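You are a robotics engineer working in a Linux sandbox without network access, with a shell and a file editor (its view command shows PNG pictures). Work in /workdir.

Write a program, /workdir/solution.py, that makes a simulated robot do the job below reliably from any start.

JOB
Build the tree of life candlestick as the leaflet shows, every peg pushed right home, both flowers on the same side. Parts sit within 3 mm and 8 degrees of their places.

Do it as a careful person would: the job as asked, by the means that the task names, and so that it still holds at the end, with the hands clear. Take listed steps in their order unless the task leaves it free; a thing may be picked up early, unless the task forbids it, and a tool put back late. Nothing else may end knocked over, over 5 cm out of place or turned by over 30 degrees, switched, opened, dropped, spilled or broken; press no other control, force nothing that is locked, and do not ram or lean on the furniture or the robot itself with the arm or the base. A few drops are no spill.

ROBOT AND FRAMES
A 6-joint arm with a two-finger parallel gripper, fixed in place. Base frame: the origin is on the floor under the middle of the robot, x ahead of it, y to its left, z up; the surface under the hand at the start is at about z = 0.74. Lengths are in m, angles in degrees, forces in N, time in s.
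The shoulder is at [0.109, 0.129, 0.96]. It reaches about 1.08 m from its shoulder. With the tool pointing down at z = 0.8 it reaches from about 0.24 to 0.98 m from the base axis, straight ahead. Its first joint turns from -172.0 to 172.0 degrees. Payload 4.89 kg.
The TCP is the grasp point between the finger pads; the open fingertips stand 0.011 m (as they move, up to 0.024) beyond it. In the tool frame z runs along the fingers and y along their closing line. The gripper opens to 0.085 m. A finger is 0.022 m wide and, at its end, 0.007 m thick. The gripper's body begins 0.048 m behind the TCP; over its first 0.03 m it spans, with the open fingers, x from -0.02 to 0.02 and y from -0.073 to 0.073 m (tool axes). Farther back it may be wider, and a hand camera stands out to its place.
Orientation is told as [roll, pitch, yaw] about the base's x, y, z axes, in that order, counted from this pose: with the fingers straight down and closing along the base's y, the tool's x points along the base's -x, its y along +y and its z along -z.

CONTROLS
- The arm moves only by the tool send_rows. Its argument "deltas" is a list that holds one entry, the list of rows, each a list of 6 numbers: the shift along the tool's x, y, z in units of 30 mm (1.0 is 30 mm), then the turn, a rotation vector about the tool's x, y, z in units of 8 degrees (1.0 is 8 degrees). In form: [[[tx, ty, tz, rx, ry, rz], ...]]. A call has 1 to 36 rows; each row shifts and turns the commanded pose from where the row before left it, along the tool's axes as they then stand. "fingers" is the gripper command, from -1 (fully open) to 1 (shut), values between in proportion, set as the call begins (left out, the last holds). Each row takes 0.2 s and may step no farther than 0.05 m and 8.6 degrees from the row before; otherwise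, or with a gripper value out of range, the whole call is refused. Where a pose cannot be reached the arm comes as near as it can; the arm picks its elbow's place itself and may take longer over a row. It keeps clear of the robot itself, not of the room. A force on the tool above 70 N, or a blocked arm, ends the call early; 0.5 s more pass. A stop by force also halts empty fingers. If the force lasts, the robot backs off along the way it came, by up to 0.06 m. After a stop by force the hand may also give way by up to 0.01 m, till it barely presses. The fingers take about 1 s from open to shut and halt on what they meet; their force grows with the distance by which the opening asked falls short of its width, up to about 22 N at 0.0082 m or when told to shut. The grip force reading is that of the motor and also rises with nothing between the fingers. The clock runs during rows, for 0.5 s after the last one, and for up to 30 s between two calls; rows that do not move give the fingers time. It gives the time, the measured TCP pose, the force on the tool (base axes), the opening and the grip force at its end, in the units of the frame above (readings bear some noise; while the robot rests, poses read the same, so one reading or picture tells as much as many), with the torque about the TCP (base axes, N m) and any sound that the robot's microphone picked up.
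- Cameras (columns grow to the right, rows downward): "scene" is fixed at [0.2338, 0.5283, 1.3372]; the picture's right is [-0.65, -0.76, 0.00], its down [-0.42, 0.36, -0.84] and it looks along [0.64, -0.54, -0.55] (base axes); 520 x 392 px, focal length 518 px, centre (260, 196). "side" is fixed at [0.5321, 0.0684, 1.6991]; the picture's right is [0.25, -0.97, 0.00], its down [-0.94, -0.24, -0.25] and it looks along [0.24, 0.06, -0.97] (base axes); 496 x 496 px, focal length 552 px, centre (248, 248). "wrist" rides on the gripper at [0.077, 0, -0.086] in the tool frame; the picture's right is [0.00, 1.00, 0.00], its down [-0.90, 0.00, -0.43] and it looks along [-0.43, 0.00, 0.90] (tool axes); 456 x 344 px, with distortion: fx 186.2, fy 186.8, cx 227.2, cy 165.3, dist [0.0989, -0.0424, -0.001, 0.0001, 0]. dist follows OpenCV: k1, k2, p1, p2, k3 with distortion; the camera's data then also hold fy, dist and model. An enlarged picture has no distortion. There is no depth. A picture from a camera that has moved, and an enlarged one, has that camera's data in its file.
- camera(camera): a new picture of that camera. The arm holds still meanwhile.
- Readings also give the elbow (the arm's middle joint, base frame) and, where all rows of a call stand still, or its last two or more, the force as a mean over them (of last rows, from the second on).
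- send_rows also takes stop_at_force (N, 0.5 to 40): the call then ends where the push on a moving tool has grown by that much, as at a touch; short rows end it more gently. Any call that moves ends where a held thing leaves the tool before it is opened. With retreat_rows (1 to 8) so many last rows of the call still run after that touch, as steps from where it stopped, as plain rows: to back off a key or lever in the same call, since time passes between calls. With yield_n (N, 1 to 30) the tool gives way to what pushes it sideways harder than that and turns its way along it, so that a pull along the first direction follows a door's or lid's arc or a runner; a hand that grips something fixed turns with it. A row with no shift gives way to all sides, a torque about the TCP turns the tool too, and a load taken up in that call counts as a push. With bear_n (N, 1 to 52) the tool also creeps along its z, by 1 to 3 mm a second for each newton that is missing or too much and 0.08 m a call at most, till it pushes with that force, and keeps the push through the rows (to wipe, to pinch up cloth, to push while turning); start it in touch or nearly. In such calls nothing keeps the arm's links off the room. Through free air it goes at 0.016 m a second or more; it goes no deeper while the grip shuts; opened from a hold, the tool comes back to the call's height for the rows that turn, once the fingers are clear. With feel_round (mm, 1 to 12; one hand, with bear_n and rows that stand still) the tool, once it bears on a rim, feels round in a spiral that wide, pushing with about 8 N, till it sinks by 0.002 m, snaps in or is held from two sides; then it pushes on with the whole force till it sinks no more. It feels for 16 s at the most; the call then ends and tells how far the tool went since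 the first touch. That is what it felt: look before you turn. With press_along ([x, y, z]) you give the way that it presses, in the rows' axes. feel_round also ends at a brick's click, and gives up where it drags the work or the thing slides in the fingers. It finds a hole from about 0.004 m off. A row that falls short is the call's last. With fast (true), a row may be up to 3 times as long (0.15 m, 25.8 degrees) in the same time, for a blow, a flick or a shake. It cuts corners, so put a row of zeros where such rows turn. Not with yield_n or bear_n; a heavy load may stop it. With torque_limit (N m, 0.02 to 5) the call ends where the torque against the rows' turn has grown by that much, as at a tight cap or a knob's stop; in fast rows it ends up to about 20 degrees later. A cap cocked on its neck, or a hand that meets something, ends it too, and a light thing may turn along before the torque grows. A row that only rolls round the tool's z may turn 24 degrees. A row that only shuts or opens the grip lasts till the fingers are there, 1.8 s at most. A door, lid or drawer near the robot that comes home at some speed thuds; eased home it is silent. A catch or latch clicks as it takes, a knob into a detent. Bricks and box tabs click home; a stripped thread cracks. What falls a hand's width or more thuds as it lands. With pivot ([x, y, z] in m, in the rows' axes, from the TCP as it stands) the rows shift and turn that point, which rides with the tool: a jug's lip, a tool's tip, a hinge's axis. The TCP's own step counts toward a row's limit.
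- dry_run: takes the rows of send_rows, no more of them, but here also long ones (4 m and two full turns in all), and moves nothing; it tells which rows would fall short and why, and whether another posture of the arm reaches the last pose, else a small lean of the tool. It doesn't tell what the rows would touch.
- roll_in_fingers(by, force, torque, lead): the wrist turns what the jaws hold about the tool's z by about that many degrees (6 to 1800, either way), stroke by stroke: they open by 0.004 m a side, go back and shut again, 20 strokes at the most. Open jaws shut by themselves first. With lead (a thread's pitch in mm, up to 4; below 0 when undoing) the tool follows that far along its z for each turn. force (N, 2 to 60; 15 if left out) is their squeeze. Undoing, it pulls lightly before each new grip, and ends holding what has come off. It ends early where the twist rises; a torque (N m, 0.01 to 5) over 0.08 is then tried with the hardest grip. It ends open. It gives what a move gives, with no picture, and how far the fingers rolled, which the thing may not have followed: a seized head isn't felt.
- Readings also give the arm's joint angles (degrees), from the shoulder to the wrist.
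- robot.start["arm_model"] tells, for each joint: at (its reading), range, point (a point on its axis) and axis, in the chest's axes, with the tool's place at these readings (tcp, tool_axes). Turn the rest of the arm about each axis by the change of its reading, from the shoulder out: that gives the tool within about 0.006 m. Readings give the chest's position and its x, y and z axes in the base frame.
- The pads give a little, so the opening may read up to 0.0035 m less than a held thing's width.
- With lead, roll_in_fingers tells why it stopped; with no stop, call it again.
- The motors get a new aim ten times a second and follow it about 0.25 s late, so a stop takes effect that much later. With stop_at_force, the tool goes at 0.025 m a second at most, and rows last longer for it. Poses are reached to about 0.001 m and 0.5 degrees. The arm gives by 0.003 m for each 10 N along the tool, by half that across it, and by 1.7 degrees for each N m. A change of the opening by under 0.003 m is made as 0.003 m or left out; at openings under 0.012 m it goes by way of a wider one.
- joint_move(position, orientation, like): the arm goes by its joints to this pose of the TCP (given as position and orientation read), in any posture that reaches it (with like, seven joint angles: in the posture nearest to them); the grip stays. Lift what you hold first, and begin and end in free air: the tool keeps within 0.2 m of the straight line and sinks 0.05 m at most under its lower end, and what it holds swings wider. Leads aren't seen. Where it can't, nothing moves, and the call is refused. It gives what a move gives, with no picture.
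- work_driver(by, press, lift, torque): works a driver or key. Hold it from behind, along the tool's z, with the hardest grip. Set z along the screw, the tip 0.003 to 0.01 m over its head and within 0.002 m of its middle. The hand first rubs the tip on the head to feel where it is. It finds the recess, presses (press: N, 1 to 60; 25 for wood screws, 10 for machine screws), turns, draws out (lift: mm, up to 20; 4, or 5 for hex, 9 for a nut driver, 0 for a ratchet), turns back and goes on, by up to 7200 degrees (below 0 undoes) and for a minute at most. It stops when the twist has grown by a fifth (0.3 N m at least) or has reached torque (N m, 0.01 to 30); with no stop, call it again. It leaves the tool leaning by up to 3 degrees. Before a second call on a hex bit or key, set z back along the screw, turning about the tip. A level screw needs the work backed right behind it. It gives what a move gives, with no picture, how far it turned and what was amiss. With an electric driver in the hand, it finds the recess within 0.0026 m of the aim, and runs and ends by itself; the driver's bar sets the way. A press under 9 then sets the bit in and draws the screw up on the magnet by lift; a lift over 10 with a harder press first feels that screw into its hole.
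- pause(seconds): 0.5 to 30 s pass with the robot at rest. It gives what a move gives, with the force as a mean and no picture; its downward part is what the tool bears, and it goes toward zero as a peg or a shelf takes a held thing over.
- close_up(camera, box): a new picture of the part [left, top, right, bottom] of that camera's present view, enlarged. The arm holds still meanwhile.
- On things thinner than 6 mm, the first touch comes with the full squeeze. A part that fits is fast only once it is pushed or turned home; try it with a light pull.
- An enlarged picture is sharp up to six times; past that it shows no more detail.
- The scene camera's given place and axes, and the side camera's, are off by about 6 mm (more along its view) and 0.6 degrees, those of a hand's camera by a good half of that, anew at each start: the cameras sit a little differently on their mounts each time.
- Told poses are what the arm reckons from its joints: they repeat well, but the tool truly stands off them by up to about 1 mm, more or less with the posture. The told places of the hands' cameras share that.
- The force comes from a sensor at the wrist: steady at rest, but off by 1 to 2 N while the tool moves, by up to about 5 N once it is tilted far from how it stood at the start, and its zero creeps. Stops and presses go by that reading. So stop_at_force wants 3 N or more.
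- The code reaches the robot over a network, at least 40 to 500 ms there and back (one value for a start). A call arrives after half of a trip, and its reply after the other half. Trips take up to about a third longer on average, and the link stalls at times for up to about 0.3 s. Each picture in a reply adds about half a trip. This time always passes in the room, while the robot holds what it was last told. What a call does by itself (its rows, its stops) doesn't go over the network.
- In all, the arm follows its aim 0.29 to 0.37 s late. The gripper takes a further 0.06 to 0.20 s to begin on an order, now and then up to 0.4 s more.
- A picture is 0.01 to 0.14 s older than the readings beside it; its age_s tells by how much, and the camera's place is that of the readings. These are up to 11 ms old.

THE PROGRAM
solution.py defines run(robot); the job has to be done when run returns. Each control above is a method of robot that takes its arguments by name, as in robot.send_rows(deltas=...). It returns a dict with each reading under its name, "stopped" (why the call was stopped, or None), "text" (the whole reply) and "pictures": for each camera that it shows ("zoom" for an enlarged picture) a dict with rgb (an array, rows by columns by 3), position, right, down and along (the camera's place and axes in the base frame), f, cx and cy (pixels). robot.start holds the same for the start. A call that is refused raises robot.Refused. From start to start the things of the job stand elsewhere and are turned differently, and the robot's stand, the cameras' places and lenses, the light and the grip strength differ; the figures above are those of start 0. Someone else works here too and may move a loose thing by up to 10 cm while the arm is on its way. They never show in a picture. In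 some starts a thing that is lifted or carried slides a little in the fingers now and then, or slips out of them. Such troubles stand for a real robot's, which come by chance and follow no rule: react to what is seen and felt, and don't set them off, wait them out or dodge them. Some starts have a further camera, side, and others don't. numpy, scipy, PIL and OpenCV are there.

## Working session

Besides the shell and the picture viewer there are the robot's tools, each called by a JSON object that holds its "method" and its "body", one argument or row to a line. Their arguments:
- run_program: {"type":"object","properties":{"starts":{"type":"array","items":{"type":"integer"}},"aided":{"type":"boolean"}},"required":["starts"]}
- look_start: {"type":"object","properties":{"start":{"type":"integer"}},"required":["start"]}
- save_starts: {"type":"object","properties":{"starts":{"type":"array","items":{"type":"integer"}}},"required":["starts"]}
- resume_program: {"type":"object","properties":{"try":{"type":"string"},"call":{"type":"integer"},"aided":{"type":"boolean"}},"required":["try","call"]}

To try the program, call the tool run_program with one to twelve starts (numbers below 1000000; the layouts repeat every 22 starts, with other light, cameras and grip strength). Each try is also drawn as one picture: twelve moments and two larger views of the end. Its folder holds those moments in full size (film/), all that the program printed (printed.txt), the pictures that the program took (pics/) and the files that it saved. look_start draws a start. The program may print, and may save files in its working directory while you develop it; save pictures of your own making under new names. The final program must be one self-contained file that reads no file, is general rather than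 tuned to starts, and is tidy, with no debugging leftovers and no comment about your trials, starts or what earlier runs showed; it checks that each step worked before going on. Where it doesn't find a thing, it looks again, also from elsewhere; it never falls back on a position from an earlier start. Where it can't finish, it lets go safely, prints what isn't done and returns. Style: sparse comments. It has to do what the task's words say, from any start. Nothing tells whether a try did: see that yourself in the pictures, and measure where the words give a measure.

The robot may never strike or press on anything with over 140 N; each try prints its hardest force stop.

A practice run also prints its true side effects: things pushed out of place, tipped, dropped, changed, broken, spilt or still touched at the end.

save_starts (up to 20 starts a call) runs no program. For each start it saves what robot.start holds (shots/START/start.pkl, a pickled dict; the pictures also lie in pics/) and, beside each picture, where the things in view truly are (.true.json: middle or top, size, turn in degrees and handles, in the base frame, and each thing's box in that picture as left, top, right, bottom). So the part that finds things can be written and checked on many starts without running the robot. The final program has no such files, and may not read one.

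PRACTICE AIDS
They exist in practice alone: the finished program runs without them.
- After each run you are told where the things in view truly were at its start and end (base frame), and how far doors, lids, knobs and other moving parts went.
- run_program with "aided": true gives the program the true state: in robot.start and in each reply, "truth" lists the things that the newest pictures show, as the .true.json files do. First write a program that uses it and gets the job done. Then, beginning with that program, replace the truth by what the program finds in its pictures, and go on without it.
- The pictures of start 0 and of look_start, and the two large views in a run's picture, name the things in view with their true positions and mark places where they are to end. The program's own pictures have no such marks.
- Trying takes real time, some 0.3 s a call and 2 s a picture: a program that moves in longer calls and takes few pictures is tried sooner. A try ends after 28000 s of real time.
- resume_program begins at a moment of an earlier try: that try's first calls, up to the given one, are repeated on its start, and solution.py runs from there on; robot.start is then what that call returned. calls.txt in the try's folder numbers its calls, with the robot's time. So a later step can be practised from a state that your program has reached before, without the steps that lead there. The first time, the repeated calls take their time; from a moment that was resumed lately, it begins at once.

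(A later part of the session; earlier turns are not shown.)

```bash
cd /workdir && ls -la . src dev runs tools && cat build.sh && cat src/a_kin.py
```

```text
.:
total 84
drwxr-xr-x 10 agent agent  4096 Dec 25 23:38 .
drwxr-xr-x 22 root  root   4096 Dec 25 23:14 ..
-rwxr-xr-x  1 agent agent   123 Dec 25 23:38 build.sh
drwxr-xr-x  2 agent agent  4096 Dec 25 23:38 dev
drwxr-xr-x  2 agent agent  4096 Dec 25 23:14 pics
drwxr-xr-x 11 agent agent  4096 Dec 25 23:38 runs
drwxr-xr-x 42 agent agent  4096 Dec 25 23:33 shots
-rw-r--r--  1 agent agent 37142 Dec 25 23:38 solution.py
drwxr-xr-x  2 agent agent  4096 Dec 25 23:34 src
drwxr-xr-x  3 agent agent  4096 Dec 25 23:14 start0
drwxr-xr-x  2 agent agent  4096 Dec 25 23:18 tools
drwxr-xr-x  2 agent agent  4096 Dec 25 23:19 view

dev:
total 52
drwxr-xr-x  2 agent agent 4096 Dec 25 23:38 .
drwxr-xr-x 10 agent agent 4096 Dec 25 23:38 ..
-rw-r--r--  1 agent agent 2902 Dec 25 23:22 cal0.py
-rw-r--r--  1 agent agent  666 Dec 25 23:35 colour0.py
-rw-r--r--  1 agent agent 1611 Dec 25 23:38 dbg.py
-rw-r--r--  1 agent agent 1956 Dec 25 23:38 e1.py
-rw-r--r--  1 agent agent 3523 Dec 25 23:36 fitshape.py
-rw-r--r--  1 agent agent  621 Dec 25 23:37 holes.py
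-rw-r--r--  1 agent agent 3887 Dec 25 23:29 meas.py
-rw-r--r--  1 agent agent 2369 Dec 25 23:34 shapes_param.py
-rw-r--r--  1 agent agent 4543 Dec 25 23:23 x0.py
-rw-r--r--  1 agent agent 1843 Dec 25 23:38 x1.py

runs:
total 44
drwxr-xr-x 11 agent agent 4096 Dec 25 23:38 .
drwxr-xr-x 10 agent agent 4096 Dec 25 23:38 ..
drwxr-xr-x  4 agent agent 4096 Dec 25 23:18 002_start0
drwxr-xr-x  4 agent agent 4096 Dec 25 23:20 003_start15
drwxr-xr-x  4 agent agent 4096 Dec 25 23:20 003_start2
drwxr-xr-x  4 agent agent 4096 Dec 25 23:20 003_start4
drwxr-xr-x  4 agent agent 4096 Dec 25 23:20 003_start5
drwxr-xr-x  4 agent agent 4096 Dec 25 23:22 004_start8
drwxr-xr-x  4 agent agent 4096 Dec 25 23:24 005_start8
drwxr-xr-x  4 agent agent 4096 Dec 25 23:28 006_start8
drwxr-xr-x  4 agent agent 4096 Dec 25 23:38 008_start8

src:
total 48
drwxr-xr-x  2 agent agent  4096 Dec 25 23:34 .
drwxr-xr-x 10 agent agent  4096 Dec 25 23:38 ..
-rw-r--r--  1 agent agent  9792 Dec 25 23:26 a_kin.py
-rw-r--r--  1 agent agent  6009 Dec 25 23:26 b_arm.py
-rw-r--r--  1 agent agent  4882 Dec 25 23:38 c_shape.py
-rw-r--r--  1 agent agent 11049 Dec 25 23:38 d_fit.py

tools:
total 12
drwxr-xr-x  2 agent agent 4096 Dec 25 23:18 .
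drwxr-xr-x 10 agent agent 4096 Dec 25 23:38 ..
-rw-r--r--  1 agent agent  670 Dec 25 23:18 mont.py
#!/bin/bash
cd /workdir; cat src/a_kin.py src/b_arm.py src/c_shape.py src/d_fit.py dev/dbg.py dev/x1.py "$@" > solution.py
"""Builds the tree of life candlestick: foot, trunk, bough, flowers, wreath, sockets, candles, bird."""
import itertools

import cv2
import numpy as np
from scipy.optimize import least_squares
from scipy.spatial.transform import Rotation

TABLE = 0.74
MM = 1e-3
EX, EY, EZ = np.eye(3)
DOWN = np.diag([-1.0, 1.0, -1.0])


class Trouble(Exception):
    """A step did not work out."""


# ---------------------------------------------------------------- poses

def pose(rot=np.eye(3), at=(0, 0, 0)):
    out = np.eye(4)
    out[:3, :3], out[:3, 3] = rot, at
    return out


def inv(T):
    return pose(T[:3, :3].T, -T[:3, :3].T @ T[:3, 3])


def apply(T, points):
    return np.asarray(points) @ T[:3, :3].T + T[:3, 3]


def shifted(T, by):
    return pose(T[:3, :3], T[:3, 3] + by)


def unit(v):
    return v / (np.linalg.norm(v, axis=-1, keepdims=True) + 1e-12)


def turn(axis, degrees=None):
    vector = np.array(axis, float) if degrees is None else np.radians(degrees) * unit(np.array(axis, float))
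    return cv2.Rodrigues(vector)[0]


def rotvec(rot):
    return Rotation.from_matrix(rot).as_rotvec()


def angle(a, b):
    return np.degrees(np.arccos(np.clip(unit(a) @ unit(b), -1, 1)))


def swing(a, b):
    """The shortest rotation that takes direction a to b."""
    axis = np.cross(a, b)
    if np.linalg.norm(axis) < 1e-9:
        axis = np.cross(a, [0.6, 0.8, 0.01])
    return turn(axis, angle(a, b))


def yaw_of(T):
    return np.degrees(np.arctan2(T[1, 0], T[0, 0]))


def upright(x, y, z, yaw=0.0):
    return pose(turn(EZ, yaw), (x, y, z))


def between(A, B, n):
    """n poses on the straight way from A to B, B included."""
    w = rotvec(A[:3, :3].T @ B[:3, :3])
    return np.array([pose(A[:3, :3] @ turn(w * s), A[:3, 3] + s * (B[:3, 3] - A[:3, 3]))
                     for s in np.arange(1, n + 1) / n])


def gap(A, B):
    """Distance (m) and angle (degrees) between two poses."""
    cosine = (np.trace(A[:3, :3].T @ B[:3, :3]) - 1) / 2
    return np.linalg.norm(A[:3, 3] - B[:3, 3]), np.degrees(np.arccos(np.clip(cosine, -1, 1)))


# ---------------------------------------------------------------- the arm's shape

SHOULDER = np.array([0.06, 0.0, 0.96])
UPPER, FORE, SIDE, NECK, HAND = 0.425, 0.392, 0.134, 0.1, 0.242
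JOINT_LOW = np.array([-160, -85, 17, -55, 25, -170])
JOINT_HIGH = np.array([160, 105, 150, 255, 155, 170])
MOUNT = pose(np.c_[EY, [-0.90283, 0, -0.43], [-0.43, 0, 0.90283]], (0.0767, 0, -0.085))


def joints_for(poses):
    """Joint angles for tool poses (n, 4, 4), and which of them the arm reaches."""
    wrist = poses[:, :3, 3] - HAND * poses[:, :3, 2] - SHOULDER
    reach = np.maximum(np.hypot(wrist[:, 0], wrist[:, 1]), SIDE + 0.01)
    pan = np.arctan2(wrist[:, 1], wrist[:, 0]) - np.arcsin(SIDE / reach)
    rest = Rotation.from_euler('z', -pan[:, None]).as_matrix() @ poses[:, :3, :3] @ DOWN
    pitch = np.arctan2(rest[:, 0, 2], rest[:, 2, 2])
    roll = -np.arcsin(np.clip(rest[:, 1, 2], -1, 1))
    spin = np.arctan2(rest[:, 1, 0], rest[:, 1, 1])
    r = np.sqrt(reach ** 2 - SIDE ** 2) - NECK * np.cos(pitch)
    z = wrist[:, 2] + NECK * np.sin(pitch)
    bend = np.arccos(np.clip((r * r + z * z - UPPER ** 2 - FORE ** 2) / (2 * UPPER * FORE), -1, 1))
    lift = np.arctan2(r, z) - np.arctan2(FORE * np.sin(bend), UPPER + FORE * np.cos(bend))
    q = np.degrees(np.c_[pan, lift, bend, lift + bend - pitch, np.pi / 2 - roll, -spin])
    return q, np.all((q >= JOINT_LOW) & (q <= JOINT_HIGH), axis=1)


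def links_for(q):
    """Tool poses and the centres of elbow and the three wrist joints for joint angles (n, 6)."""
    pan, lift, bend, nod, roll, spin = np.radians(q).T
    out, side = np.c_[np.cos(pan), np.sin(pan), 0 * pan], np.c_[-np.sin(pan), np.cos(pan), 0 * pan]

    def ray(a):
        return out * np.sin(a)[:, None] + EZ * np.cos(a)[:, None]

    pitch = lift + bend - nod
    elbow = SHOULDER + UPPER * ray(lift)
    first = elbow + FORE * ray(lift + bend)
    second = first + SIDE * side
    third = second + NECK * ray(pitch + np.pi / 2)
    rot = Rotation.from_euler('ZYX', np.c_[pan, pitch, np.pi / 2 - roll]).as_matrix()
    poses = np.tile(np.eye(4), (len(q), 1, 1))
    poses[:, :3, :3] = rot @ Rotation.from_euler('z', -spin[:, None]).as_matrix() @ DOWN
    poses[:, :3, 3] = third + HAND * poses[:, :3, 2]
    return poses, (elbow, first, second, third)


def fingertip(width):
    """How far the fingertips stand beyond the TCP at an opening."""
    return np.sqrt(0.0575 ** 2 - (width / 2 - 0.0057) ** 2) - 0.033


def hand_balls(width):
    """The hand as balls (x, y, z, radius) in the tool frame."""
    tip, half = fingertip(width), width / 2
    balls = []
    for s in (-1, 1):
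        for x, z in itertools.product((-0.009, 0, 0.009), (0.002, 0.009, 0.017, 0.026, 0.035)):
            balls += [(x, s * (half + 0.002), tip - z, 0.002), (x * 0.8, s * (half + 0.008), tip - z - 0.002, 0.003)]
        knuckle = np.array([half + 0.0255, tip - 0.051])
        chain = [(0.014, -0.0775), (half + 0.0075, tip - 0.0445), knuckle, (0.0555 + 0.08 * width, -0.063 - 0.28 * width)]
        for a, b in zip(chain, chain[1:]):
            for t, x in itertools.product((0.25, 0.5, 0.75, 1), (-0.012, 0, 0.012)):
                y, z = np.add(a, t * np.subtract(b, a))
                balls.append((x, s * y, z, 0.0075))
        balls += [(0, s * 0.02, -0.085, 0.022), (-0.043, s * 0.01, -0.088, 0.017), (-0.043, s * 0.01, -0.115, 0.017)]
    balls += [(0, 0, -0.115, 0.042), (0, 0, -0.15, 0.042), (0, 0, -0.19, 0.044), (0, 0, -0.245, 0.06),
              (0.083, 0, -0.099, 0.023), (0.055, 0, -0.11, 0.013)]
    return np.array(balls)


def arm_balls(q):
    """The arm's forearm and wrist as ball centres (n, k, 3) and radii."""
    _, (elbow, first, second, third) = links_for(q)
    side = unit(second - first)
    centres = [first + t * (elbow - first) for t in (0.15, 0.3, 0.5)]
    centres += [first, first + 0.06 * side, second, second + 0.35 * (second - third), (second + third) / 2]
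    return np.stack(centres, 1), np.array([0.045] * 3 + [0.062, 0.05, 0.052, 0.045, 0.045])


class Box:
    """An obstacle: a box whose edges along its z are rounded."""

    def __init__(self, T, half, rounding=0.0):
        self.T, self.half, self.rounding = T, np.asarray(half, float), rounding

    def distance(self, points):
        d = np.abs((points - self.T[:3, 3]) @ self.T[:3, :3]) - self.half
        x, y = d[..., 0] + self.rounding, d[..., 1] + self.rounding
        flat = np.hypot(np.maximum(x, 0), np.maximum(y, 0)) + np.minimum(np.maximum(x, y), 0) - self.rounding
        return np.hypot(np.maximum(flat, 0), np.maximum(d[..., 2], 0)) + np.minimum(np.maximum(flat, d[..., 2]), 0)


def clearance(poses, balls, boxes, floor=TABLE):
    """For each tool pose the least distance of hand and arm from table and obstacles; -1 out of reach."""
    poses = np.asarray(poses).reshape(-1, 4, 4)
    q, reached = joints_for(poses)
    out = np.full(len(poses), -1.0)
    if not reached.any():
        return out
    poses = poses[reached]
    arm, radii = arm_balls(q[reached])
    hand = balls[:, :3] @ poses[:, :3, :3].transpose(0, 2, 1) + poses[:, None, :3, 3]
    centres = np.concatenate([hand, arm], 1)
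    radii = np.r_[balls[:, 3], radii + 0.01]
    least = np.minimum((centres[..., 2] - radii).min(1) - floor, 0.06)
    for box in boxes:
        near = np.linalg.norm(centres - box.T[:3, 3], axis=2) - radii < np.linalg.norm(box.half) + least[:, None]
        if near.any():
            d = np.full(near.shape, 1.0)
            d[near] = box.distance(centres[near])
            least = np.minimum(least, (d - radii).min(1))
    out[reached] = least
    return out


def joint_path(stops):
    """Closely spaced tool poses through the given ones, even in the joints."""
    q = joints_for(np.array(stops))[0]
    parts = []
    for a, b, A, B in zip(q, q[1:], stops, stops[1:]):
        n = int(max(np.abs(b - a).max() / 3, gap(A, B)[0] / 0.012)) + 1
        parts.append(links_for(a + (b - a) * np.arange(1, n + 1)[:, None] / n)[0])
    return np.concatenate(parts)


def find_path(A, B, balls, boxes, margin=0.02):
    """Tool poses of a free way from A to B; only near its ends may it pass closer than the margin."""
    ends = clearance([A, B], balls, boxes)
    if ends[1] < -0.5:
        return None

    def asides(T):
        inward = -unit((T[:3, 3] - SHOULDER) * [1, 1, 0])
        ways = [h * EZ + r * inward - b * T[:3, 2] for h in (0, 0.04, 0.09, 0.15, 0.22)
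                for r in (0, 0.05, 0.12) for b in (0, 0.06)]
        found = np.array([shifted(T, w) for w in ways])
        return found[joints_for(found)[1] | (np.arange(len(found)) == 0)]

    def free(path):
        need = np.full(len(path), margin)
        for T, room in zip((A, B), ends):
            away = np.linalg.norm(path[:, :3, 3] - T[:3, 3], axis=1)
            away += 0.05 * np.linalg.norm(path[:, :3, :3] - T[:3, :3], axis=(1, 2))
            need = np.minimum(need, min(room, margin) - 0.002 + 0.12 * away)
        return all(np.all(clearance(path[k::3], balls, boxes) >= need[k::3]) for k in range(min(3, len(path))))

    def straight(P, Q):
        return between(P, Q, int(gap(P, Q)[0] / 0.008) + 1)

    outs = [(gap(A, P)[0], P) for P in asides(A) if free(straight(A, P))]
    ins = [(gap(B, Q)[0], Q) for Q in asides(B) if free(straight(Q, B))]
    pairs = sorted(itertools.product(outs, ins),
                   key=lambda p: p[0][0] + p[1][0] + gap(p[0][1], p[1][1])[0] - 0.6 * min(p[0][1][2, 3], p[1][1][2, 3]))
    hub = pose(DOWN, (0.6, 0.05, 1.12))
    for via in ([], [hub]):
        for (_, P), (_, Q) in pairs[:12] + pairs[12::5]:
            middle = joint_path([P] + via + [Q])
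            if free(middle):
                return [straight(A, P), middle, straight(Q, B)]
    return None
```

```bash
cd /workdir && cat src/b_arm.py src/c_shape.py
```

```text
# ---------------------------------------------------------------- pictures

class View:
    """A picture with its camera; a wrist picture also knows the tool's pose."""

    def __init__(self, data, mount_error=None, width=None):
        self.rgb = np.ascontiguousarray(data['rgb'][..., :3])
        u, _, v = np.linalg.svd(np.c_[data['right'], data['down'], data['along']])
        self.told = pose(u @ v, data['position'])
        self.tool = None if mount_error is None else self.told @ inv(MOUNT)
        self.camera = self.told if mount_error is None else self.told @ mount_error
        self.width = width
        self.f = np.array([data['f'], data.get('fy', data['f'])])
        self.centre = np.array([data['cx'], data['cy']]) - 0.5
        self.dist = np.array(data.get('dist', np.zeros(5)), float)
        self.size = np.array(self.rgb.shape[1::-1])

    @property
    def eye(self):
        return self.camera[:3, 3]

    def project(self, points):
        local = (np.asarray(points) - self.eye) @ self.camera[:3, :3]
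        xy = local[..., :2] / np.maximum(local[..., 2:], 1e-3)
        if self.dist.any():
            k1, k2, p1, p2 = self.dist[:4]
            x, y = xy[..., :1], xy[..., 1:]
            r2 = np.minimum(x * x + y * y, 2.6)
            xy = xy * (1 + k1 * r2 + k2 * r2 * r2) + 2 * xy * (p1 * y + p2 * x) + r2 * [p2, p1]
        return xy * self.f + self.centre

    def rays(self, pixels):
        pixels = np.asarray(pixels, float).reshape(-1, 2)
        xy = (pixels - self.centre) / self.f
        if self.dist.any():
            xy = cv2.undistortPoints(xy[:, None], np.eye(3), self.dist)[:, 0]
        return unit(np.c_[xy, np.ones(len(xy))] @ self.camera[:3, :3].T)

    def on_level(self, pixels, z):
        rays = self.rays(pixels)
        return self.eye + rays * ((z - self.eye[2]) / np.minimum(rays[:, 2], -1e-3))[:, None]

    def inside(self, pixels, border=0):
        return np.all((pixels >= border) & (pixels <= self.size - 1 - border), axis=-1)


# ---------------------------------------------------------------- the robot

class Arm:
    """Moves the tool, keeps track of its commanded pose, and takes pictures."""

    def __init__(self, robot):
        self.robot, self.last = robot, robot.start
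        self.mount_error = np.eye(4)
        self.lens = robot.start['pictures']['wrist']
        self.aim = View(self.lens, self.mount_error).tool
        self.bias = self.aim[:3, 3] - self.last['position']
        self.opening = 0.085

    @property
    def at(self):
        rot = Rotation.from_euler('xyz', self.last['orientation'], degrees=True).as_matrix()
        return pose(rot @ DOWN, self.last['position'] + self.bias)

    @property
    def width(self):
        return self.last['grip_width']

    @property
    def force(self):
        return np.array(self.last.get('mean force', self.last['wrist_force']), float)

    def follow(self, poses, rest=0, **options):
        """Sends one row for each pose; tells whether all of them ran."""
        poses = list(poses) + [poses[-1] if len(poses) else self.aim] * rest
        for first in range(0, len(poses), 36):
            rows = []
            for T in poses[first:first + 36]:
                step = inv(self.aim) @ T
                rows.append(np.r_[step[:3, 3] / 0.03, np.degrees(rotvec(step[:3, :3])) / 8].round(5).tolist())
                self.aim = T
            self.last = self.robot.send_rows(deltas=[rows], **options)
            if self.last['stopped'] or 'out of reach' in self.last['text']:
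                self.aim = self.at
                return False
        return True

    def line(self, T, step=0.02, rest=0, **options):
        length, degrees = gap(self.aim, T)
        return self.follow(between(self.aim, T, int(max(length / step, degrees / 6)) + 1), rest, **options)

    def travel(self, legs, step=0.04):
        """Runs along a planned way, thinned out to rows and slower at its ends."""
        rows, last, goal = [], self.aim, legs[-1][-1]
        start = last
        for leg in legs:
            for T, after in zip(leg, list(leg[1:]) + [None]):
                pace = min(step, 0.016 + 0.5 * min(gap(T, start)[0], gap(T, goal)[0]))
                length, degrees = gap(last, T if after is None else after)
                if (after is None and (length > 1e-5 or degrees > 1e-2)) or length > pace or degrees > 8:
                    length, degrees = gap(last, T)
                    rows += list(between(last, T, int(max(length / 0.048, degrees / 8.4)) + 1))
                    last = T
        return self.follow(rows, rest=1)

    def fingers(self, width, rest=1):
        self.opening = width
        self.follow([], rest=rest, fingers=float(np.clip(1 - 2 * width / 0.085, -1, 1)))

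    def _wrist_view(self, data):
        view = View(data, self.mount_error, self.width)
        self.bias = view.tool[:3, 3] - self.last['position']
        return view

    def picture(self, camera='wrist'):
        data = self.robot.camera(camera=camera)['pictures'][camera]
        return self._wrist_view(data) if camera == 'wrist' else View(data)

    def close_up(self, points, border=0.15):
        """An enlarged wrist picture that holds the points."""
        lens = View(self.lens)
        lens.camera = self.at @ MOUNT @ self.mount_error
        pixels = lens.project(points)
        low, high = pixels.min(0), pixels.max(0)
        half = lens.size / 2 * np.clip(((high - low) * (1 + 2 * border) / lens.size).max(), 1 / 6, 1)
        middle = np.clip((low + high) / 2, half, lens.size - half)
        box = np.r_[middle - half, middle + half].round().astype(int).tolist()
        return self._wrist_view(self.robot.close_up(camera='wrist', box=box)['pictures']['zoom'])


def looking_at(point, yaw, lean, distance, off_axis=8.0):
    """The tool pose whose camera sees a point just clear of the fingers."""
    rot = turn(EZ, yaw) @ turn(EY, -lean) @ DOWN
    return pose(rot, point - rot @ (MOUNT[:3, 3] + distance * turn(EY, off_axis) @ MOUNT[:3, 2]))


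# ---------------------------------------------------------------- the parts
# A shape is a list of convex pieces, each the hull of balls (x, y, z, radius), written in mm.
# A part's origin is the middle of its underside; z runs up its peg, x along its wide side.

def ring(radius, z, x=0.0, n=32):
    a = np.arange(n) * 2 * np.pi / n
    return np.c_[x + radius * np.cos(a), radius * np.sin(a), z + 0 * a, 0 * a]


def lathe(profile, x=0.0):
    return np.vstack([ring(r, z, x) for r, z in profile])


def post(radius, low, high, edge):
    return lathe([(radius - edge, low), (radius - 0.3 * edge, low + 0.3 * edge), (radius, low + edge),
                  (radius, high - edge), (radius - 0.3 * edge, high - 0.3 * edge), (radius - edge, high)])


def brick(a, b, low, high, edge=0.0):
    corners = itertools.product((edge - a, a - edge), (edge - b, b - edge), (low + edge, high - edge))
    return np.array([(*c, edge) for c in corners])


def egg(centre, radii):
    rim = np.array([(np.cos(a) * np.cos(b), np.sin(a) * np.cos(b), np.sin(b))
                    for a in np.arange(12) * np.pi / 6 for b in np.arange(-2, 3) * np.pi / 4])
    rim = np.unique((rim * (np.array(radii) - min(radii))).round(3), axis=0)
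    return np.c_[rim + centre, np.full(len(rim), min(radii))]


def rod(*balls):
    return np.array(balls, float)


def bough_half(s):
    return [post(11.4, -8.6, 8.6, 4.4)[:, [0, 2, 1, 3]] + [s * 36.1, 0, 12.9, 0],
            rod((s * 12, 0, 11.3, 7), (s * 36, 0, 11.3, 7)), rod((s * 36, 0, 11.3, 7), (s * 55.3, 0, 14.7, 7)),
            rod((s * 55.3, 0, 14.7, 7), (s * 65.8, 0, 22.5, 7)),
            lathe([(5.8, 19.2), (10.8, 23.2), (10.8, 41.7), (9.3, 43.2)], s * 65.9)]


class Kind:
    """What is known of a sort of part: its shape, its bulk as boxes (x, a, b, low, high, rounding), its colours."""

    def __init__(self, name, pieces, bulk, tints, fold):
        self.name, self.tints, self.fold = name, tints, fold
        self.pieces = [p * MM for p in pieces]
        self.bulk = np.array(bulk, float) * MM
        self.height = self.bulk[:, 4].max()
        self.middle = EZ * self.height / 2
        self.corners = np.vstack([brick(a, b, low, high)[:, :3] + x * EX for x, a, b, low, high, _ in self.bulk])
        self.radius = np.linalg.norm(self.corners - self.middle, axis=1).max()

    def boxes(self, T):
        return [Box(T @ pose(at=(x, 0, (low + high) / 2)), (a, b, (high - low) / 2), rounding)
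                for x, a, b, low, high, rounding in self.bulk]

    def balls(self, T):
        out = []
        for x, a, b, low, high, _ in self.bulk:
            r = min(a, b, (high - low) / 2)
            spans = [np.linspace(u + r, v - r, int((v - u - 2 * r) / r + 1.9))
                     for u, v in ((x - a, x + a), (-b, b), (low, high))]
            out += [(*apply(T, c), r) for c in itertools.product(*spans)]
        return np.array(out)


HOOP = ring(32.1, 0, n=24)[:, [0, 2, 1, 3]] + [0, 0, 51.4, 6]
FOOT = Kind('foot', [lathe([(53, 0), (54, 1), (54, 6.8), (52.5, 8.3), (29, 21)]), lathe([(29, 21), (20.6, 30)])],
            [(0, 54, 54, 0, 14, 54), (0, 42, 42, 0, 21, 42), (0, 29, 29, 0, 30, 29)], [(-0.9, 1.0, 0.45)], 2)
TRUNK = Kind('trunk', [brick(9.9, 7, 0, 20, 1), brick(15, 9.9, 16.1, 75.9, 3.8), brick(5.85, 5.85, 70, 122.2, 1.2)],
             [(0, 10, 7, 0, 16, 0), (0, 15, 10, 16, 76, 0), (0, 6, 6, 76, 123, 0)], [(0.42, -0.12, 0.16)], 2)
BOUGH = Kind('bough', [brick(15.9, 11.1, 0, 24.1, 2.5)] + bough_half(1) + bough_half(-1),
             [(0, 16, 11, 0, 24, 0), (0, 62, 9, 1, 24, 0), (66, 11, 11, 14, 44, 11), (-66, 11, 11, 14, 44, 11)],
             [(-0.85, -0.15, 0.35)], 2)
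WREATH = Kind('wreath', [brick(11.9, 10.6, 0, 23.9, 2.5), post(8.3, 77.9, 93.2, 1.5)]
              + [HOOP[[k - 1, k]] for k in range(24)],
              [(0, 12, 11, 0, 24, 0), (0, 38, 7, 32, 71, 0), (0, 31, 7, 18, 84, 0), (0, 9, 9, 78, 94, 9)],
              [(0.08, -1.2, 0.35)], 2)
FLOWER = Kind('flower', [post(3.7, 0, 20, 0.8), rod((0, 0, 23, 4.5))]
              + [egg(c[:3], (4.8, 4.8, 5.5)) for c in ring(8.1, 20.6, n=6)],
              [(0, 4, 4, 0, 15, 4), (0, 13, 13, 15, 28, 13)], [(0.75, 0.75, 0.28)], 6)
SOCKET = Kind('socket', [post(4.9, 0, 12, 0.8), lathe([(7.6, 8.5), (12.9, 14), (12.9, 24.4), (11.7, 25.6)])],
              [(0, 5, 5, 0, 9, 5), (0, 13, 13, 9, 26, 13)], [(1.15, 0.2, 0.3)], 0)
CANDLE = Kind('candle', [lathe([(6.5, 0), (6.5, 54.3), (1.6, 60.5)])],
              [(0, 6.5, 6.5, 0, 62, 6.5)], [(-0.16, 0.13, 0.07)], 0)
BIRD = Kind('bird', [post(4, 0, 10, 0.8), post(7, 8.1, 14.1, 1.2), egg((-0.2, 0, 19.1), (13.7, 7.3, 8.8)),
                     rod((-10, 0, 29.8, 5.9)), rod((-8, 0, 21.1, 5.5), (-10, 0, 27.8, 4.5)),
                     rod((9.2, 0, 21.7, 3.8), (18.9, 0, 28.5, 2.5))],
            [(0, 4, 4, 0, 8, 4), (0, 14, 8, 8, 28, 4), (1, 21, 6, 22, 36, 0)], [(-0.2, 0.33, 0.1)], 1)
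```

```bash
cd /workdir && cat src/d_fit.py dev/dbg.py dev/x1.py dev/e1.py
```

```text
# ---------------------------------------------------------------- colours

class Colours:
    """A picture's colours as tints (log red and log blue over green), counted from the wood's."""

    def __init__(self, rgb):
        self.smooth = cv2.GaussianBlur(rgb.astype(np.float32), (0, 0), 0.8)
        logs = np.log(self.smooth + 6)
        self.tint = logs[..., [0, 2]] - logs[..., 1:2] - np.float32([0.29, -0.49])
        self.known = {}

    def like(self, kind):
        if kind.name not in self.known:
            self.known[kind.name] = np.max([np.clip(2.2 - np.linalg.norm(self.tint - np.float32([a, b]), axis=2) / s, 0, 1)
                                            for a, b, s in kind.tints], 0).astype(np.float32)
        return self.known[kind.name]


def colours(view):
    if not hasattr(view, 'colours'):
        view.colours = Colours(view.rgb)
    return view.colours


# ---------------------------------------------------------------- fitting shapes to pictures

CIRCLE = ring(1.004, 0, n=24)[:, :2]


def hulls(pieces, T, view):
    """Each piece's outline in a view, as pixels and as points in the part's frame."""
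    eye = apply(inv(T), view.eye)
    out = []
    for piece in pieces:
        points = piece[:, :3]
        if piece[0, 3] > 0:
            ray = unit(points - eye)
            u = unit(ray @ [[0, -0.8, 0.5], [0.8, 0, -0.33], [-0.5, 0.33, 0]])
            axes = np.stack([u, np.cross(ray, u)], 1) * piece[:, 3, None, None]
            points = (points[:, None] + CIRCLE @ axes).reshape(-1, 3)
        pixels = view.project(apply(T, points))
        corners = cv2.convexHull(pixels.astype(np.float32), returnPoints=False)[:, 0]
        out.append((pixels[corners], points[corners]))
    return out


def paint(outlines, size):
    mask = np.zeros(size[::-1], np.uint8)
    for pixels, _ in outlines:
        cv2.fillConvexPoly(mask, (np.clip(pixels, -4e3, 4e3) * 16).round().astype(np.int32), 1, shift=4)
    return mask


def sample(image, pixels):
    flat = np.asarray(pixels, np.float32).reshape(len(pixels), -1, 2)
    out = cv2.remap(image, flat[..., 0], flat[..., 1], cv2.INTER_LINEAR, borderMode=cv2.BORDER_REPLICATE)
    return out.reshape(pixels.shape[:-1] + image.shape[2:])


def behind_hand(points, view):
    """Which points the hand hides from its camera."""
    if view.tool is None:
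        return np.zeros(len(points), bool)
    tip, half = fingertip(view.width), view.width / 2
    blocks = np.array([[(-0.012, half - 0.0005, tip - 0.04), (0.012, half + 0.013, tip + 0.001)],
                       [(-0.016, half, tip - 0.06), (0.016, half + 0.034, tip - 0.035)],
                       [(-0.021, half * 0.6, -0.09), (0.021, 0.075, tip - 0.048)],
                       [(-0.02, -0.001, -0.12), (0.02, 0.04, -0.06)]])
    blocks = np.concatenate([blocks, blocks * [1, -1, 1]])
    eye = apply(inv(view.tool), view.eye)
    cuts = (blocks[None] - eye) / (apply(inv(view.tool), points) - eye + 1e-9)[:, None, None]
    enter, leave = cuts.min(2).max(2), cuts.max(2).min(2)
    return ((enter < leave) & (enter < 1) & (leave > 0)).any(1)


def silhouette(pieces, T, view, count=200):
    """Evenly spaced points of a part's visible outer outline, and their outward normals in the picture."""
    outlines = hulls(pieces, T, view)
    mask = paint(outlines, view.size)
    spacing = max(1.5, np.sqrt(mask.sum()) * 6 / count)
    points, normals = [], []
    for pixels, corners in outlines:
        sides = np.roll(pixels, -1, 0) - pixels
        run = np.r_[0, np.cumsum(np.linalg.norm(sides, axis=1))]
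        at = np.arange(spacing / 2, run[-1], max(spacing, run[-1] / 600))
        k = np.searchsorted(run, at) - 1
        share = ((at - run[k]) / (run[k + 1] - run[k]))[:, None]
        points.append(corners[k] * (1 - share) + np.roll(corners, -1, 0)[k] * share)
        normals.append(unit(sides[k, ::-1] * [1, -1]))
    points, normals = apply(T, np.vstack(points)), np.vstack(normals)
    if not len(points):
        return points, normals
    pixels = view.project(points)
    good = view.inside(pixels, 4) & ~behind_hand(points, view)
    good &= (sample(mask, pixels + 1.7 * normals) == 0) & (sample(mask, pixels + 3.5 * normals) == 0)
    return points[good], normals[good]


def edges(view, kind, pixels, normals, reach):
    """For each outline point, how far along its normal the part's edge lies, and how plain that edge is."""
    step = max(0.7, reach / 12)
    half = int(np.ceil(reach / step)) + 3
    t = np.arange(-half, half + 1) * step
    at = pixels[:, None] + t[:, None] * normals[:, None]
    like, rgb = sample(colours(view).like(kind), at), sample(colours(view).smooth, at)

    def window(values, first):
        return (values[:, first:first + 2 * half - 5] + values[:, first + 1:first + 2 * half - 4]) / 2

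    jump = window(np.log(rgb + 6), 1) - window(np.log(rgb + 6), 4)
    contrast = np.linalg.norm(jump - 0.6 * jump.mean(2, keepdims=True), axis=2)
    plain = window(like, 0) * (1 - window(like, 5) + 0.6 * np.tanh(contrast / 0.25))
    best, rows = np.argmax(plain - 0.2 * (t[3:-3] / reach) ** 2, 1), np.arange(len(pixels))
    across = rgb[rows[:, None], best[:, None] + np.arange(7)]
    span = across[:, 0] - across[:, -1]
    share = np.einsum('nkc,nc->nk', across - across[:, -1:], span) / ((span ** 2).sum(1)[:, None] + 1e-6)
    return t[best + 3] + (np.clip(share, 0, 1).sum(1) - 3.5) * step, plain[rows, best]


def spread(shift, tilt, frame=np.eye(3)):
    """Stiffness of a belief, from its spreads along (mm) and about (degrees) a frame's axes."""
    out = np.zeros((6, 6))
    out[:3, :3] = frame @ np.diag(1 / (np.ones(3) * shift * MM) ** 2) @ frame.T
    out[3:, 3:] = frame @ np.diag(1 / np.radians(np.ones(3) * tilt) ** 2) @ frame.T
    return out


def fit(members, start, views, stiffness, reaches=(4, 2.5, 1.5, 1, 0.8, 0.8), belief=None):
    """Moves a rigid group of (kind, place) onto its outlines; gives its pose and the share of outline that is met."""
    T, belief = start.copy(), start if belief is None else belief
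    pivot = np.mean([apply(place, kind.middle) for kind, place in members], 0)
    met = 0.0
    for reach in reaches:
        centre = apply(T, pivot)
        slopes, misses, weights, hits = [], [], [], []
        for view, (kind, place) in itertools.product(views, members):
            points, normals = silhouette(kind.pieces, T @ place, view)
            if len(points) < 8:
                continue
            pixels = view.project(points)
            slope = np.stack([((view.project(points + 1e-4 * e) - pixels) * normals).sum(1) for e in np.eye(3)], 1) / 1e-4
            scale = np.median(np.linalg.norm(slope, axis=1))
            offsets, plain = edges(view, kind, pixels, normals, max(reach * MM * scale, 1.5))
            noise = np.hypot(0.22 * MM, 0.35 / scale)
            slopes.append(np.c_[slope, np.cross(points - centre, slope)] / scale / noise)
            misses.append(offsets / scale / noise)
            weights.append(np.clip((plain - 0.2) / 0.4, 0, 1) * min(1, 30 / len(points)))
            hits.append((plain > 0.3) & (np.abs(offsets) < 0.55 * MM * scale + 0.5))
        if not slopes:
            return T, 0.0
        slopes, misses, weights = np.vstack(slopes), np.concatenate(misses), np.concatenate(weights)
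        met = np.concatenate(hits).mean()
        drift = np.r_[centre - apply(belief, pivot), rotvec(T[:3, :3] @ belief[:3, :3].T)]
        move = np.zeros(6)
        for soft in (2.5, 1.5, 1.2):
            w = weights / (1 + ((misses - slopes @ move) / (soft * reach)) ** 2) ** 2
            move = np.linalg.solve(slopes.T @ (slopes * w[:, None]) + stiffness, slopes.T @ (w * misses) - stiffness @ drift)
        T = pose(turn(move[3:]), centre + move[:3]) @ pose(at=-centre) @ T
    return T, met


def alone(kind):
    return [(kind, np.eye(4))]


# ---------------------------------------------------------------- the foot's dots

DOTS = ring(44.4, 12.8, n=12)[:, :3] * MM


def white_dots(view):
    """The pixels of the light dots that lie within blue."""
    shade = colours(view)
    blue = cv2.morphologyEx((shade.like(FOOT) > 0.5).astype(np.uint8), cv2.MORPH_CLOSE, np.ones((3, 3)))
    count, labels, stats, _ = cv2.connectedComponentsWithStats(1 - blue)
    found = []
    for k in range(1, count):
        if 8 < stats[k, 4] < 1500:
            spot = cv2.dilate((labels == k).astype(np.uint8), np.ones((5, 5))) > 0
            red = shade.smooth[..., 0][spot]
            low, high = np.percentile(red, [10, 80])
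            if high > 2 * low + 10:
                weight = np.clip((red - low) / (high - low), 0, 1)
                found.append(np.argwhere(spot)[:, ::-1].T @ weight / weight.sum())
    return np.array(found).reshape(-1, 2)


def match_dots(view, foot, within):
    """Pixels of the dots that are seen near their places, with the numbers of those dots."""
    pixels = white_dots(view)
    if not len(pixels):
        return pixels, np.zeros(0, int)
    places = apply(foot, DOTS)
    apart = np.linalg.norm(view.on_level(pixels, places[0, 2])[:, None] - places, axis=2)
    numbers = apart.argmin(1)
    facing = unit(apply(foot, DOTS * [1, 1, 0])[numbers] - foot[:3, 3]) * 0.48 + 0.88 * EZ
    good = (apart.min(1) < within) & ((unit(view.eye - places[numbers]) * facing).sum(1) > 0.35)
    return pixels[good], numbers[good]


def foot_in(view, near):
    """The pose of the bare foot: its outline gives the place, dots and hole the yaw."""
    T, met = fit(alone(FOOT), near, [view], spread((30, 30, 0.1), 0.02), (15, 10, 6, 3, 1.5, 1))
    around = view.on_level(white_dots(view), TABLE + DOTS[0, 2]) - T[:3, 3]
    around = around[np.abs(np.hypot(around[:, 0], around[:, 1]) - DOTS[0, 0]) < 2.5 * MM]
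    if met < 0.6 or len(around) < 6:
        return None
    phase = np.degrees(np.angle(np.exp(12j * np.arctan2(around[:, 1], around[:, 0])).sum())) / 12
    grid = np.array(list(itertools.product(np.linspace(-12, 12, 25), np.linspace(-12, 12, 25), [30]))) * MM
    hole = (np.abs(grid[:, 0]) < 0.0104) & (np.abs(grid[:, 1]) < 0.0074)
    options = [upright(T[0, 3], T[1, 3], TABLE, phase + 30 * k) for k in range(6)]
    blue = colours(view).smooth[..., 2]
    return min(options, key=lambda F: np.corrcoef(sample(blue, view.project(apply(F, grid))), hole)[0, 1])


def mount_from_dots(sights, foot):
    """The camera's true seat on the hand and the foot's pose, from (view, pixels, numbers)."""
    def unpack(x):
        return pose(turn(x[3:6] * 0.01), x[:3] * MM), upright(*(foot[:3, 3] + x[6:9] * MM), yaw_of(foot) + x[9])

    def misses(x):
        error, F = unpack(x)
        out = []
        for view, pixels, numbers in sights:
            view.camera = view.told @ error
            out.append((view.project(apply(F, DOTS[numbers])) - pixels).ravel() / view.f[0] * 0.25 / MM)
        return np.r_[np.concatenate(out) / 0.4, x[:3] / 5, x[3:6], x[8] / 0.4]

    result = least_squares(misses, np.zeros(10), loss='soft_l1')
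    return (*unpack(result.x), np.sqrt(np.mean(misses(result.x)[:-7] ** 2)) * 0.4)


import pickle
np.set_printoptions(precision=4, suppress=True, linewidth=200)
LOG = []
KEYS = {'clock','position','orientation','wrist_force','ft_torque','grip_width','finger_force','joint angles','elbow','chest position','chest axes',"joints allow a turn about the tool's z of",'mean force'}
def say(a, tag=''):
    r = a.last
    print(tag, f"t={r['clock']}", (a.at[:3,3]*1e3).round(1), 'aim-at', ((a.aim[:3,3]-a.at[:3,3])*1e3).round(1), 'F', a.force.round(1), 'M', r['ft_torque'], 'w', r['grip_width'], r['finger_force'], r['stopped'] or '', [l for l in r['text'].split('\n') if l.split(':')[0] not in KEYS] or '')
def keep(v, tag, **k):
    LOG.append(dict(tag=tag, v=dict(v.__dict__), **k)); return v
def dump(): pickle.dump(LOG, open('log.pkl', 'wb'))
def truth(r, name): return [t for t in r['truth'] if name in t['name'] and 'size' in t]
def truth_boxes(r, skip=()):
    return [Box(upright(*t['centre'], t['yaw']), np.array(t['size'])/2) for t in r['truth'] if 'size' in t and not any(s in t['name'] for s in skip)]
def cube(P, h): return np.array(P) + h*np.array(list(itertools.product((-1,1),repeat=3)))*.6
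def draw(v, items, name=None):
    im = cv2.resize(v.rgb, None, fx=2, fy=2, interpolation=cv2.INTER_CUBIC)
    for kind, T in items:
        P, N = silhouette(kind.pieces, T, v)
        for q in (v.project(P) if len(P) else []): cv2.circle(im, tuple(((q*2+.5)*16).round().astype(int).tolist()), 12, (0,255,255), -1, cv2.LINE_AA, 4)
    if name: cv2.imwrite(name, im[..., ::-1])
    return im
def show(T): return f"{(T[:3,3]*1e3).round(1)} z{np.degrees(T[:2,2]).round(1)} yaw {yaw_of(T):.1f}"
class X:
    def __init__(s,robot,truth0):
        s.a=Arm(robot); s.robot=robot; s.n=0
        s.fixed=[Box(upright(1.03,.16,.873,-49),[.21,.08,.135])] if truth0 is None else truth0
    def to(s,T,boxes,extra=None):
        b=hand_balls(s.a.opening)
        if extra is not None: b=np.vstack([b,extra])
        legs=find_path(s.a.aim,T,b,boxes+s.fixed)
        if legs is None: raise Trouble(f'no path {clearance([s.a.aim,T],b,boxes+s.fixed)}')
        if not s.a.travel(legs): say(s.a,'TRAVEL')
    def snap(s,v,items,tag):
        s.n+=1; draw(v,items,f'd{s.n:02d}_{tag}.png')
    def calibrate(s,F,boxes):
        a=s.a; foot=upright(F[0],F[1],TABLE); sights=[]; first=None
        for yaw,tilt,off in [(0,0,[0,0,0]),(0,0,[0,-.13,0]),(-90,20,[0,0,0]),(-150,0,[-.05,0,0]),(90,0,[-.02,0,0]),(20,30,[0,0,0])]:
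            s.to(looking_at(np.array(F)+off,yaw,tilt,.25),boxes); v=a.close_up(apply(foot,FOOT.corners),0)
            f=foot_in(v,foot)
            if first is None: first=foot=f
            f=upright(*f[:3,3],yaw_of(f)+30*round((yaw_of(first)-yaw_of(f))/30))
            sights.append((v,*match_dots(v,f,.003)))
        a.mount_error,foot,rms=mount_from_dots(sights,foot)
        print('cal',a.mount_error[:3,3]*1e3,np.degrees(rotvec(a.mount_error[:3,:3])),show(foot),rms,[len(x[1]) for x in sights])
        return foot
    def see(s,kind,T,stiff,tag,views=None,reaches=(4,2.5,1.5,1,.8,.8)):
        v=s.a.close_up(apply(T,kind.corners),.1)
        T2,met=fit(alone(kind),T,[v]+(views or []),stiff,reaches); s.snap(v,[(kind,T2)],tag)
        print(tag,show(T2),'met %.2f'%met,'moved',((T2[:3,3]-T[:3,3])*1e3).round(1)); return T2,v
def grasp(point,width,depth,lean=0,yaw=0):
    rot=turn(EZ,yaw)@turn(EY,-lean)@DOWN
    return pose(rot,np.array(point)*MM-rot[:,2]*(fingertip(width)-depth*MM))
STAND=spread((10,10,.4),(.2,.2,10))
def run(robot):
    st=robot.start; x=X(robot,None); a=x.a
    B=truth_boxes(st)
    foot=x.calibrate(truth(st,'foot')[0]['centre'],B)
    t=truth(st,'trunk')[0]; T=upright(*t['centre'][:2],TABLE,t['yaw'])
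    G=grasp((0,0,62),.02,12)
    a.fingers(.04)
    x.to(shifted(T@G,.09*EZ),B); T,v=x.see(TRUNK,T,STAND,'trunk')
    a.line(shifted(T@G,.02*EZ),rest=1); T,v=x.see(TRUNK,T,STAND,'trunk')
    a.line(a.aim@inv(v.tool)@T@G,rest=1); T,v=x.see(TRUNK,T,STAND,'trunk'); print('rel',show(inv(v.tool@inv(G))@T))
    a.fingers(0,rest=2); say(a,'grip'); T,v=x.see(TRUNK,T,spread(3,3),'gripped'); H=inv(v.tool)@T; print('rel',show(G@H))
    a.line(shifted(a.aim,.06*EZ),rest=3); say(a,'lift');T,v=x.see(TRUNK,a.at@H,spread(1,2),'held'); H=inv(v.tool)@T; print('rel',show(G@H))
    goal=foot@pose(at=(0,0,.014))
    x.to(shifted(goal@inv(H),.022*EZ),truth_boxes(st,['trunk','foot']),TRUNK.balls(H))
    for k in range(2):
        v=a.close_up(apply(foot,FOOT.corners),0)
        foot,met=fit(alone(FOOT),foot,[v],STAND); print('foot',show(foot),met); px,nr=match_dots(v,foot,.003); print(len(px),(v.on_level(px,foot[2,3]+DOTS[0,2])-apply(foot,DOTS[nr])).mean(0)*1e3)
        T,met=fit(alone(TRUNK),v.tool@H,[v],spread(.7,1)); H=inv(v.tool)@T; print('rel',show(G@H),met,'in foot',show(inv(foot)@T)); x.snap(v,[(FOOT,foot),(TRUNK,T)],'over')
        a.line(shifted(foot@pose(at=(0,0,.033)),0)@inv(T)@a.aim,rest=3); say(a,'over')
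    for k in range(12):
        a.line(shifted(a.aim,-.002*EZ),rest=2); say(a,'down')
        if a.force[2]>25: break
    T,v=x.see(TRUNK,a.at@H,spread(3,2),'in'); print('in foot',show(inv(foot)@T))
    a.line(shifted(a.at,.001*EZ),rest=3); say(a,'up')
    for k in range(3): a.line(shifted(a.aim,.001*EZ),rest=3); say(a,'up')
    for k in range(3): a.line(shifted(a.aim,-.001*EZ),rest=3); say(a,'down')
    a.fingers(.04,rest=2); a.line(shifted(a.aim,.09*EZ)); T,v=x.see(TRUNK,T,spread(3,2),'done'); print('in foot',show(inv(foot)@T))
```

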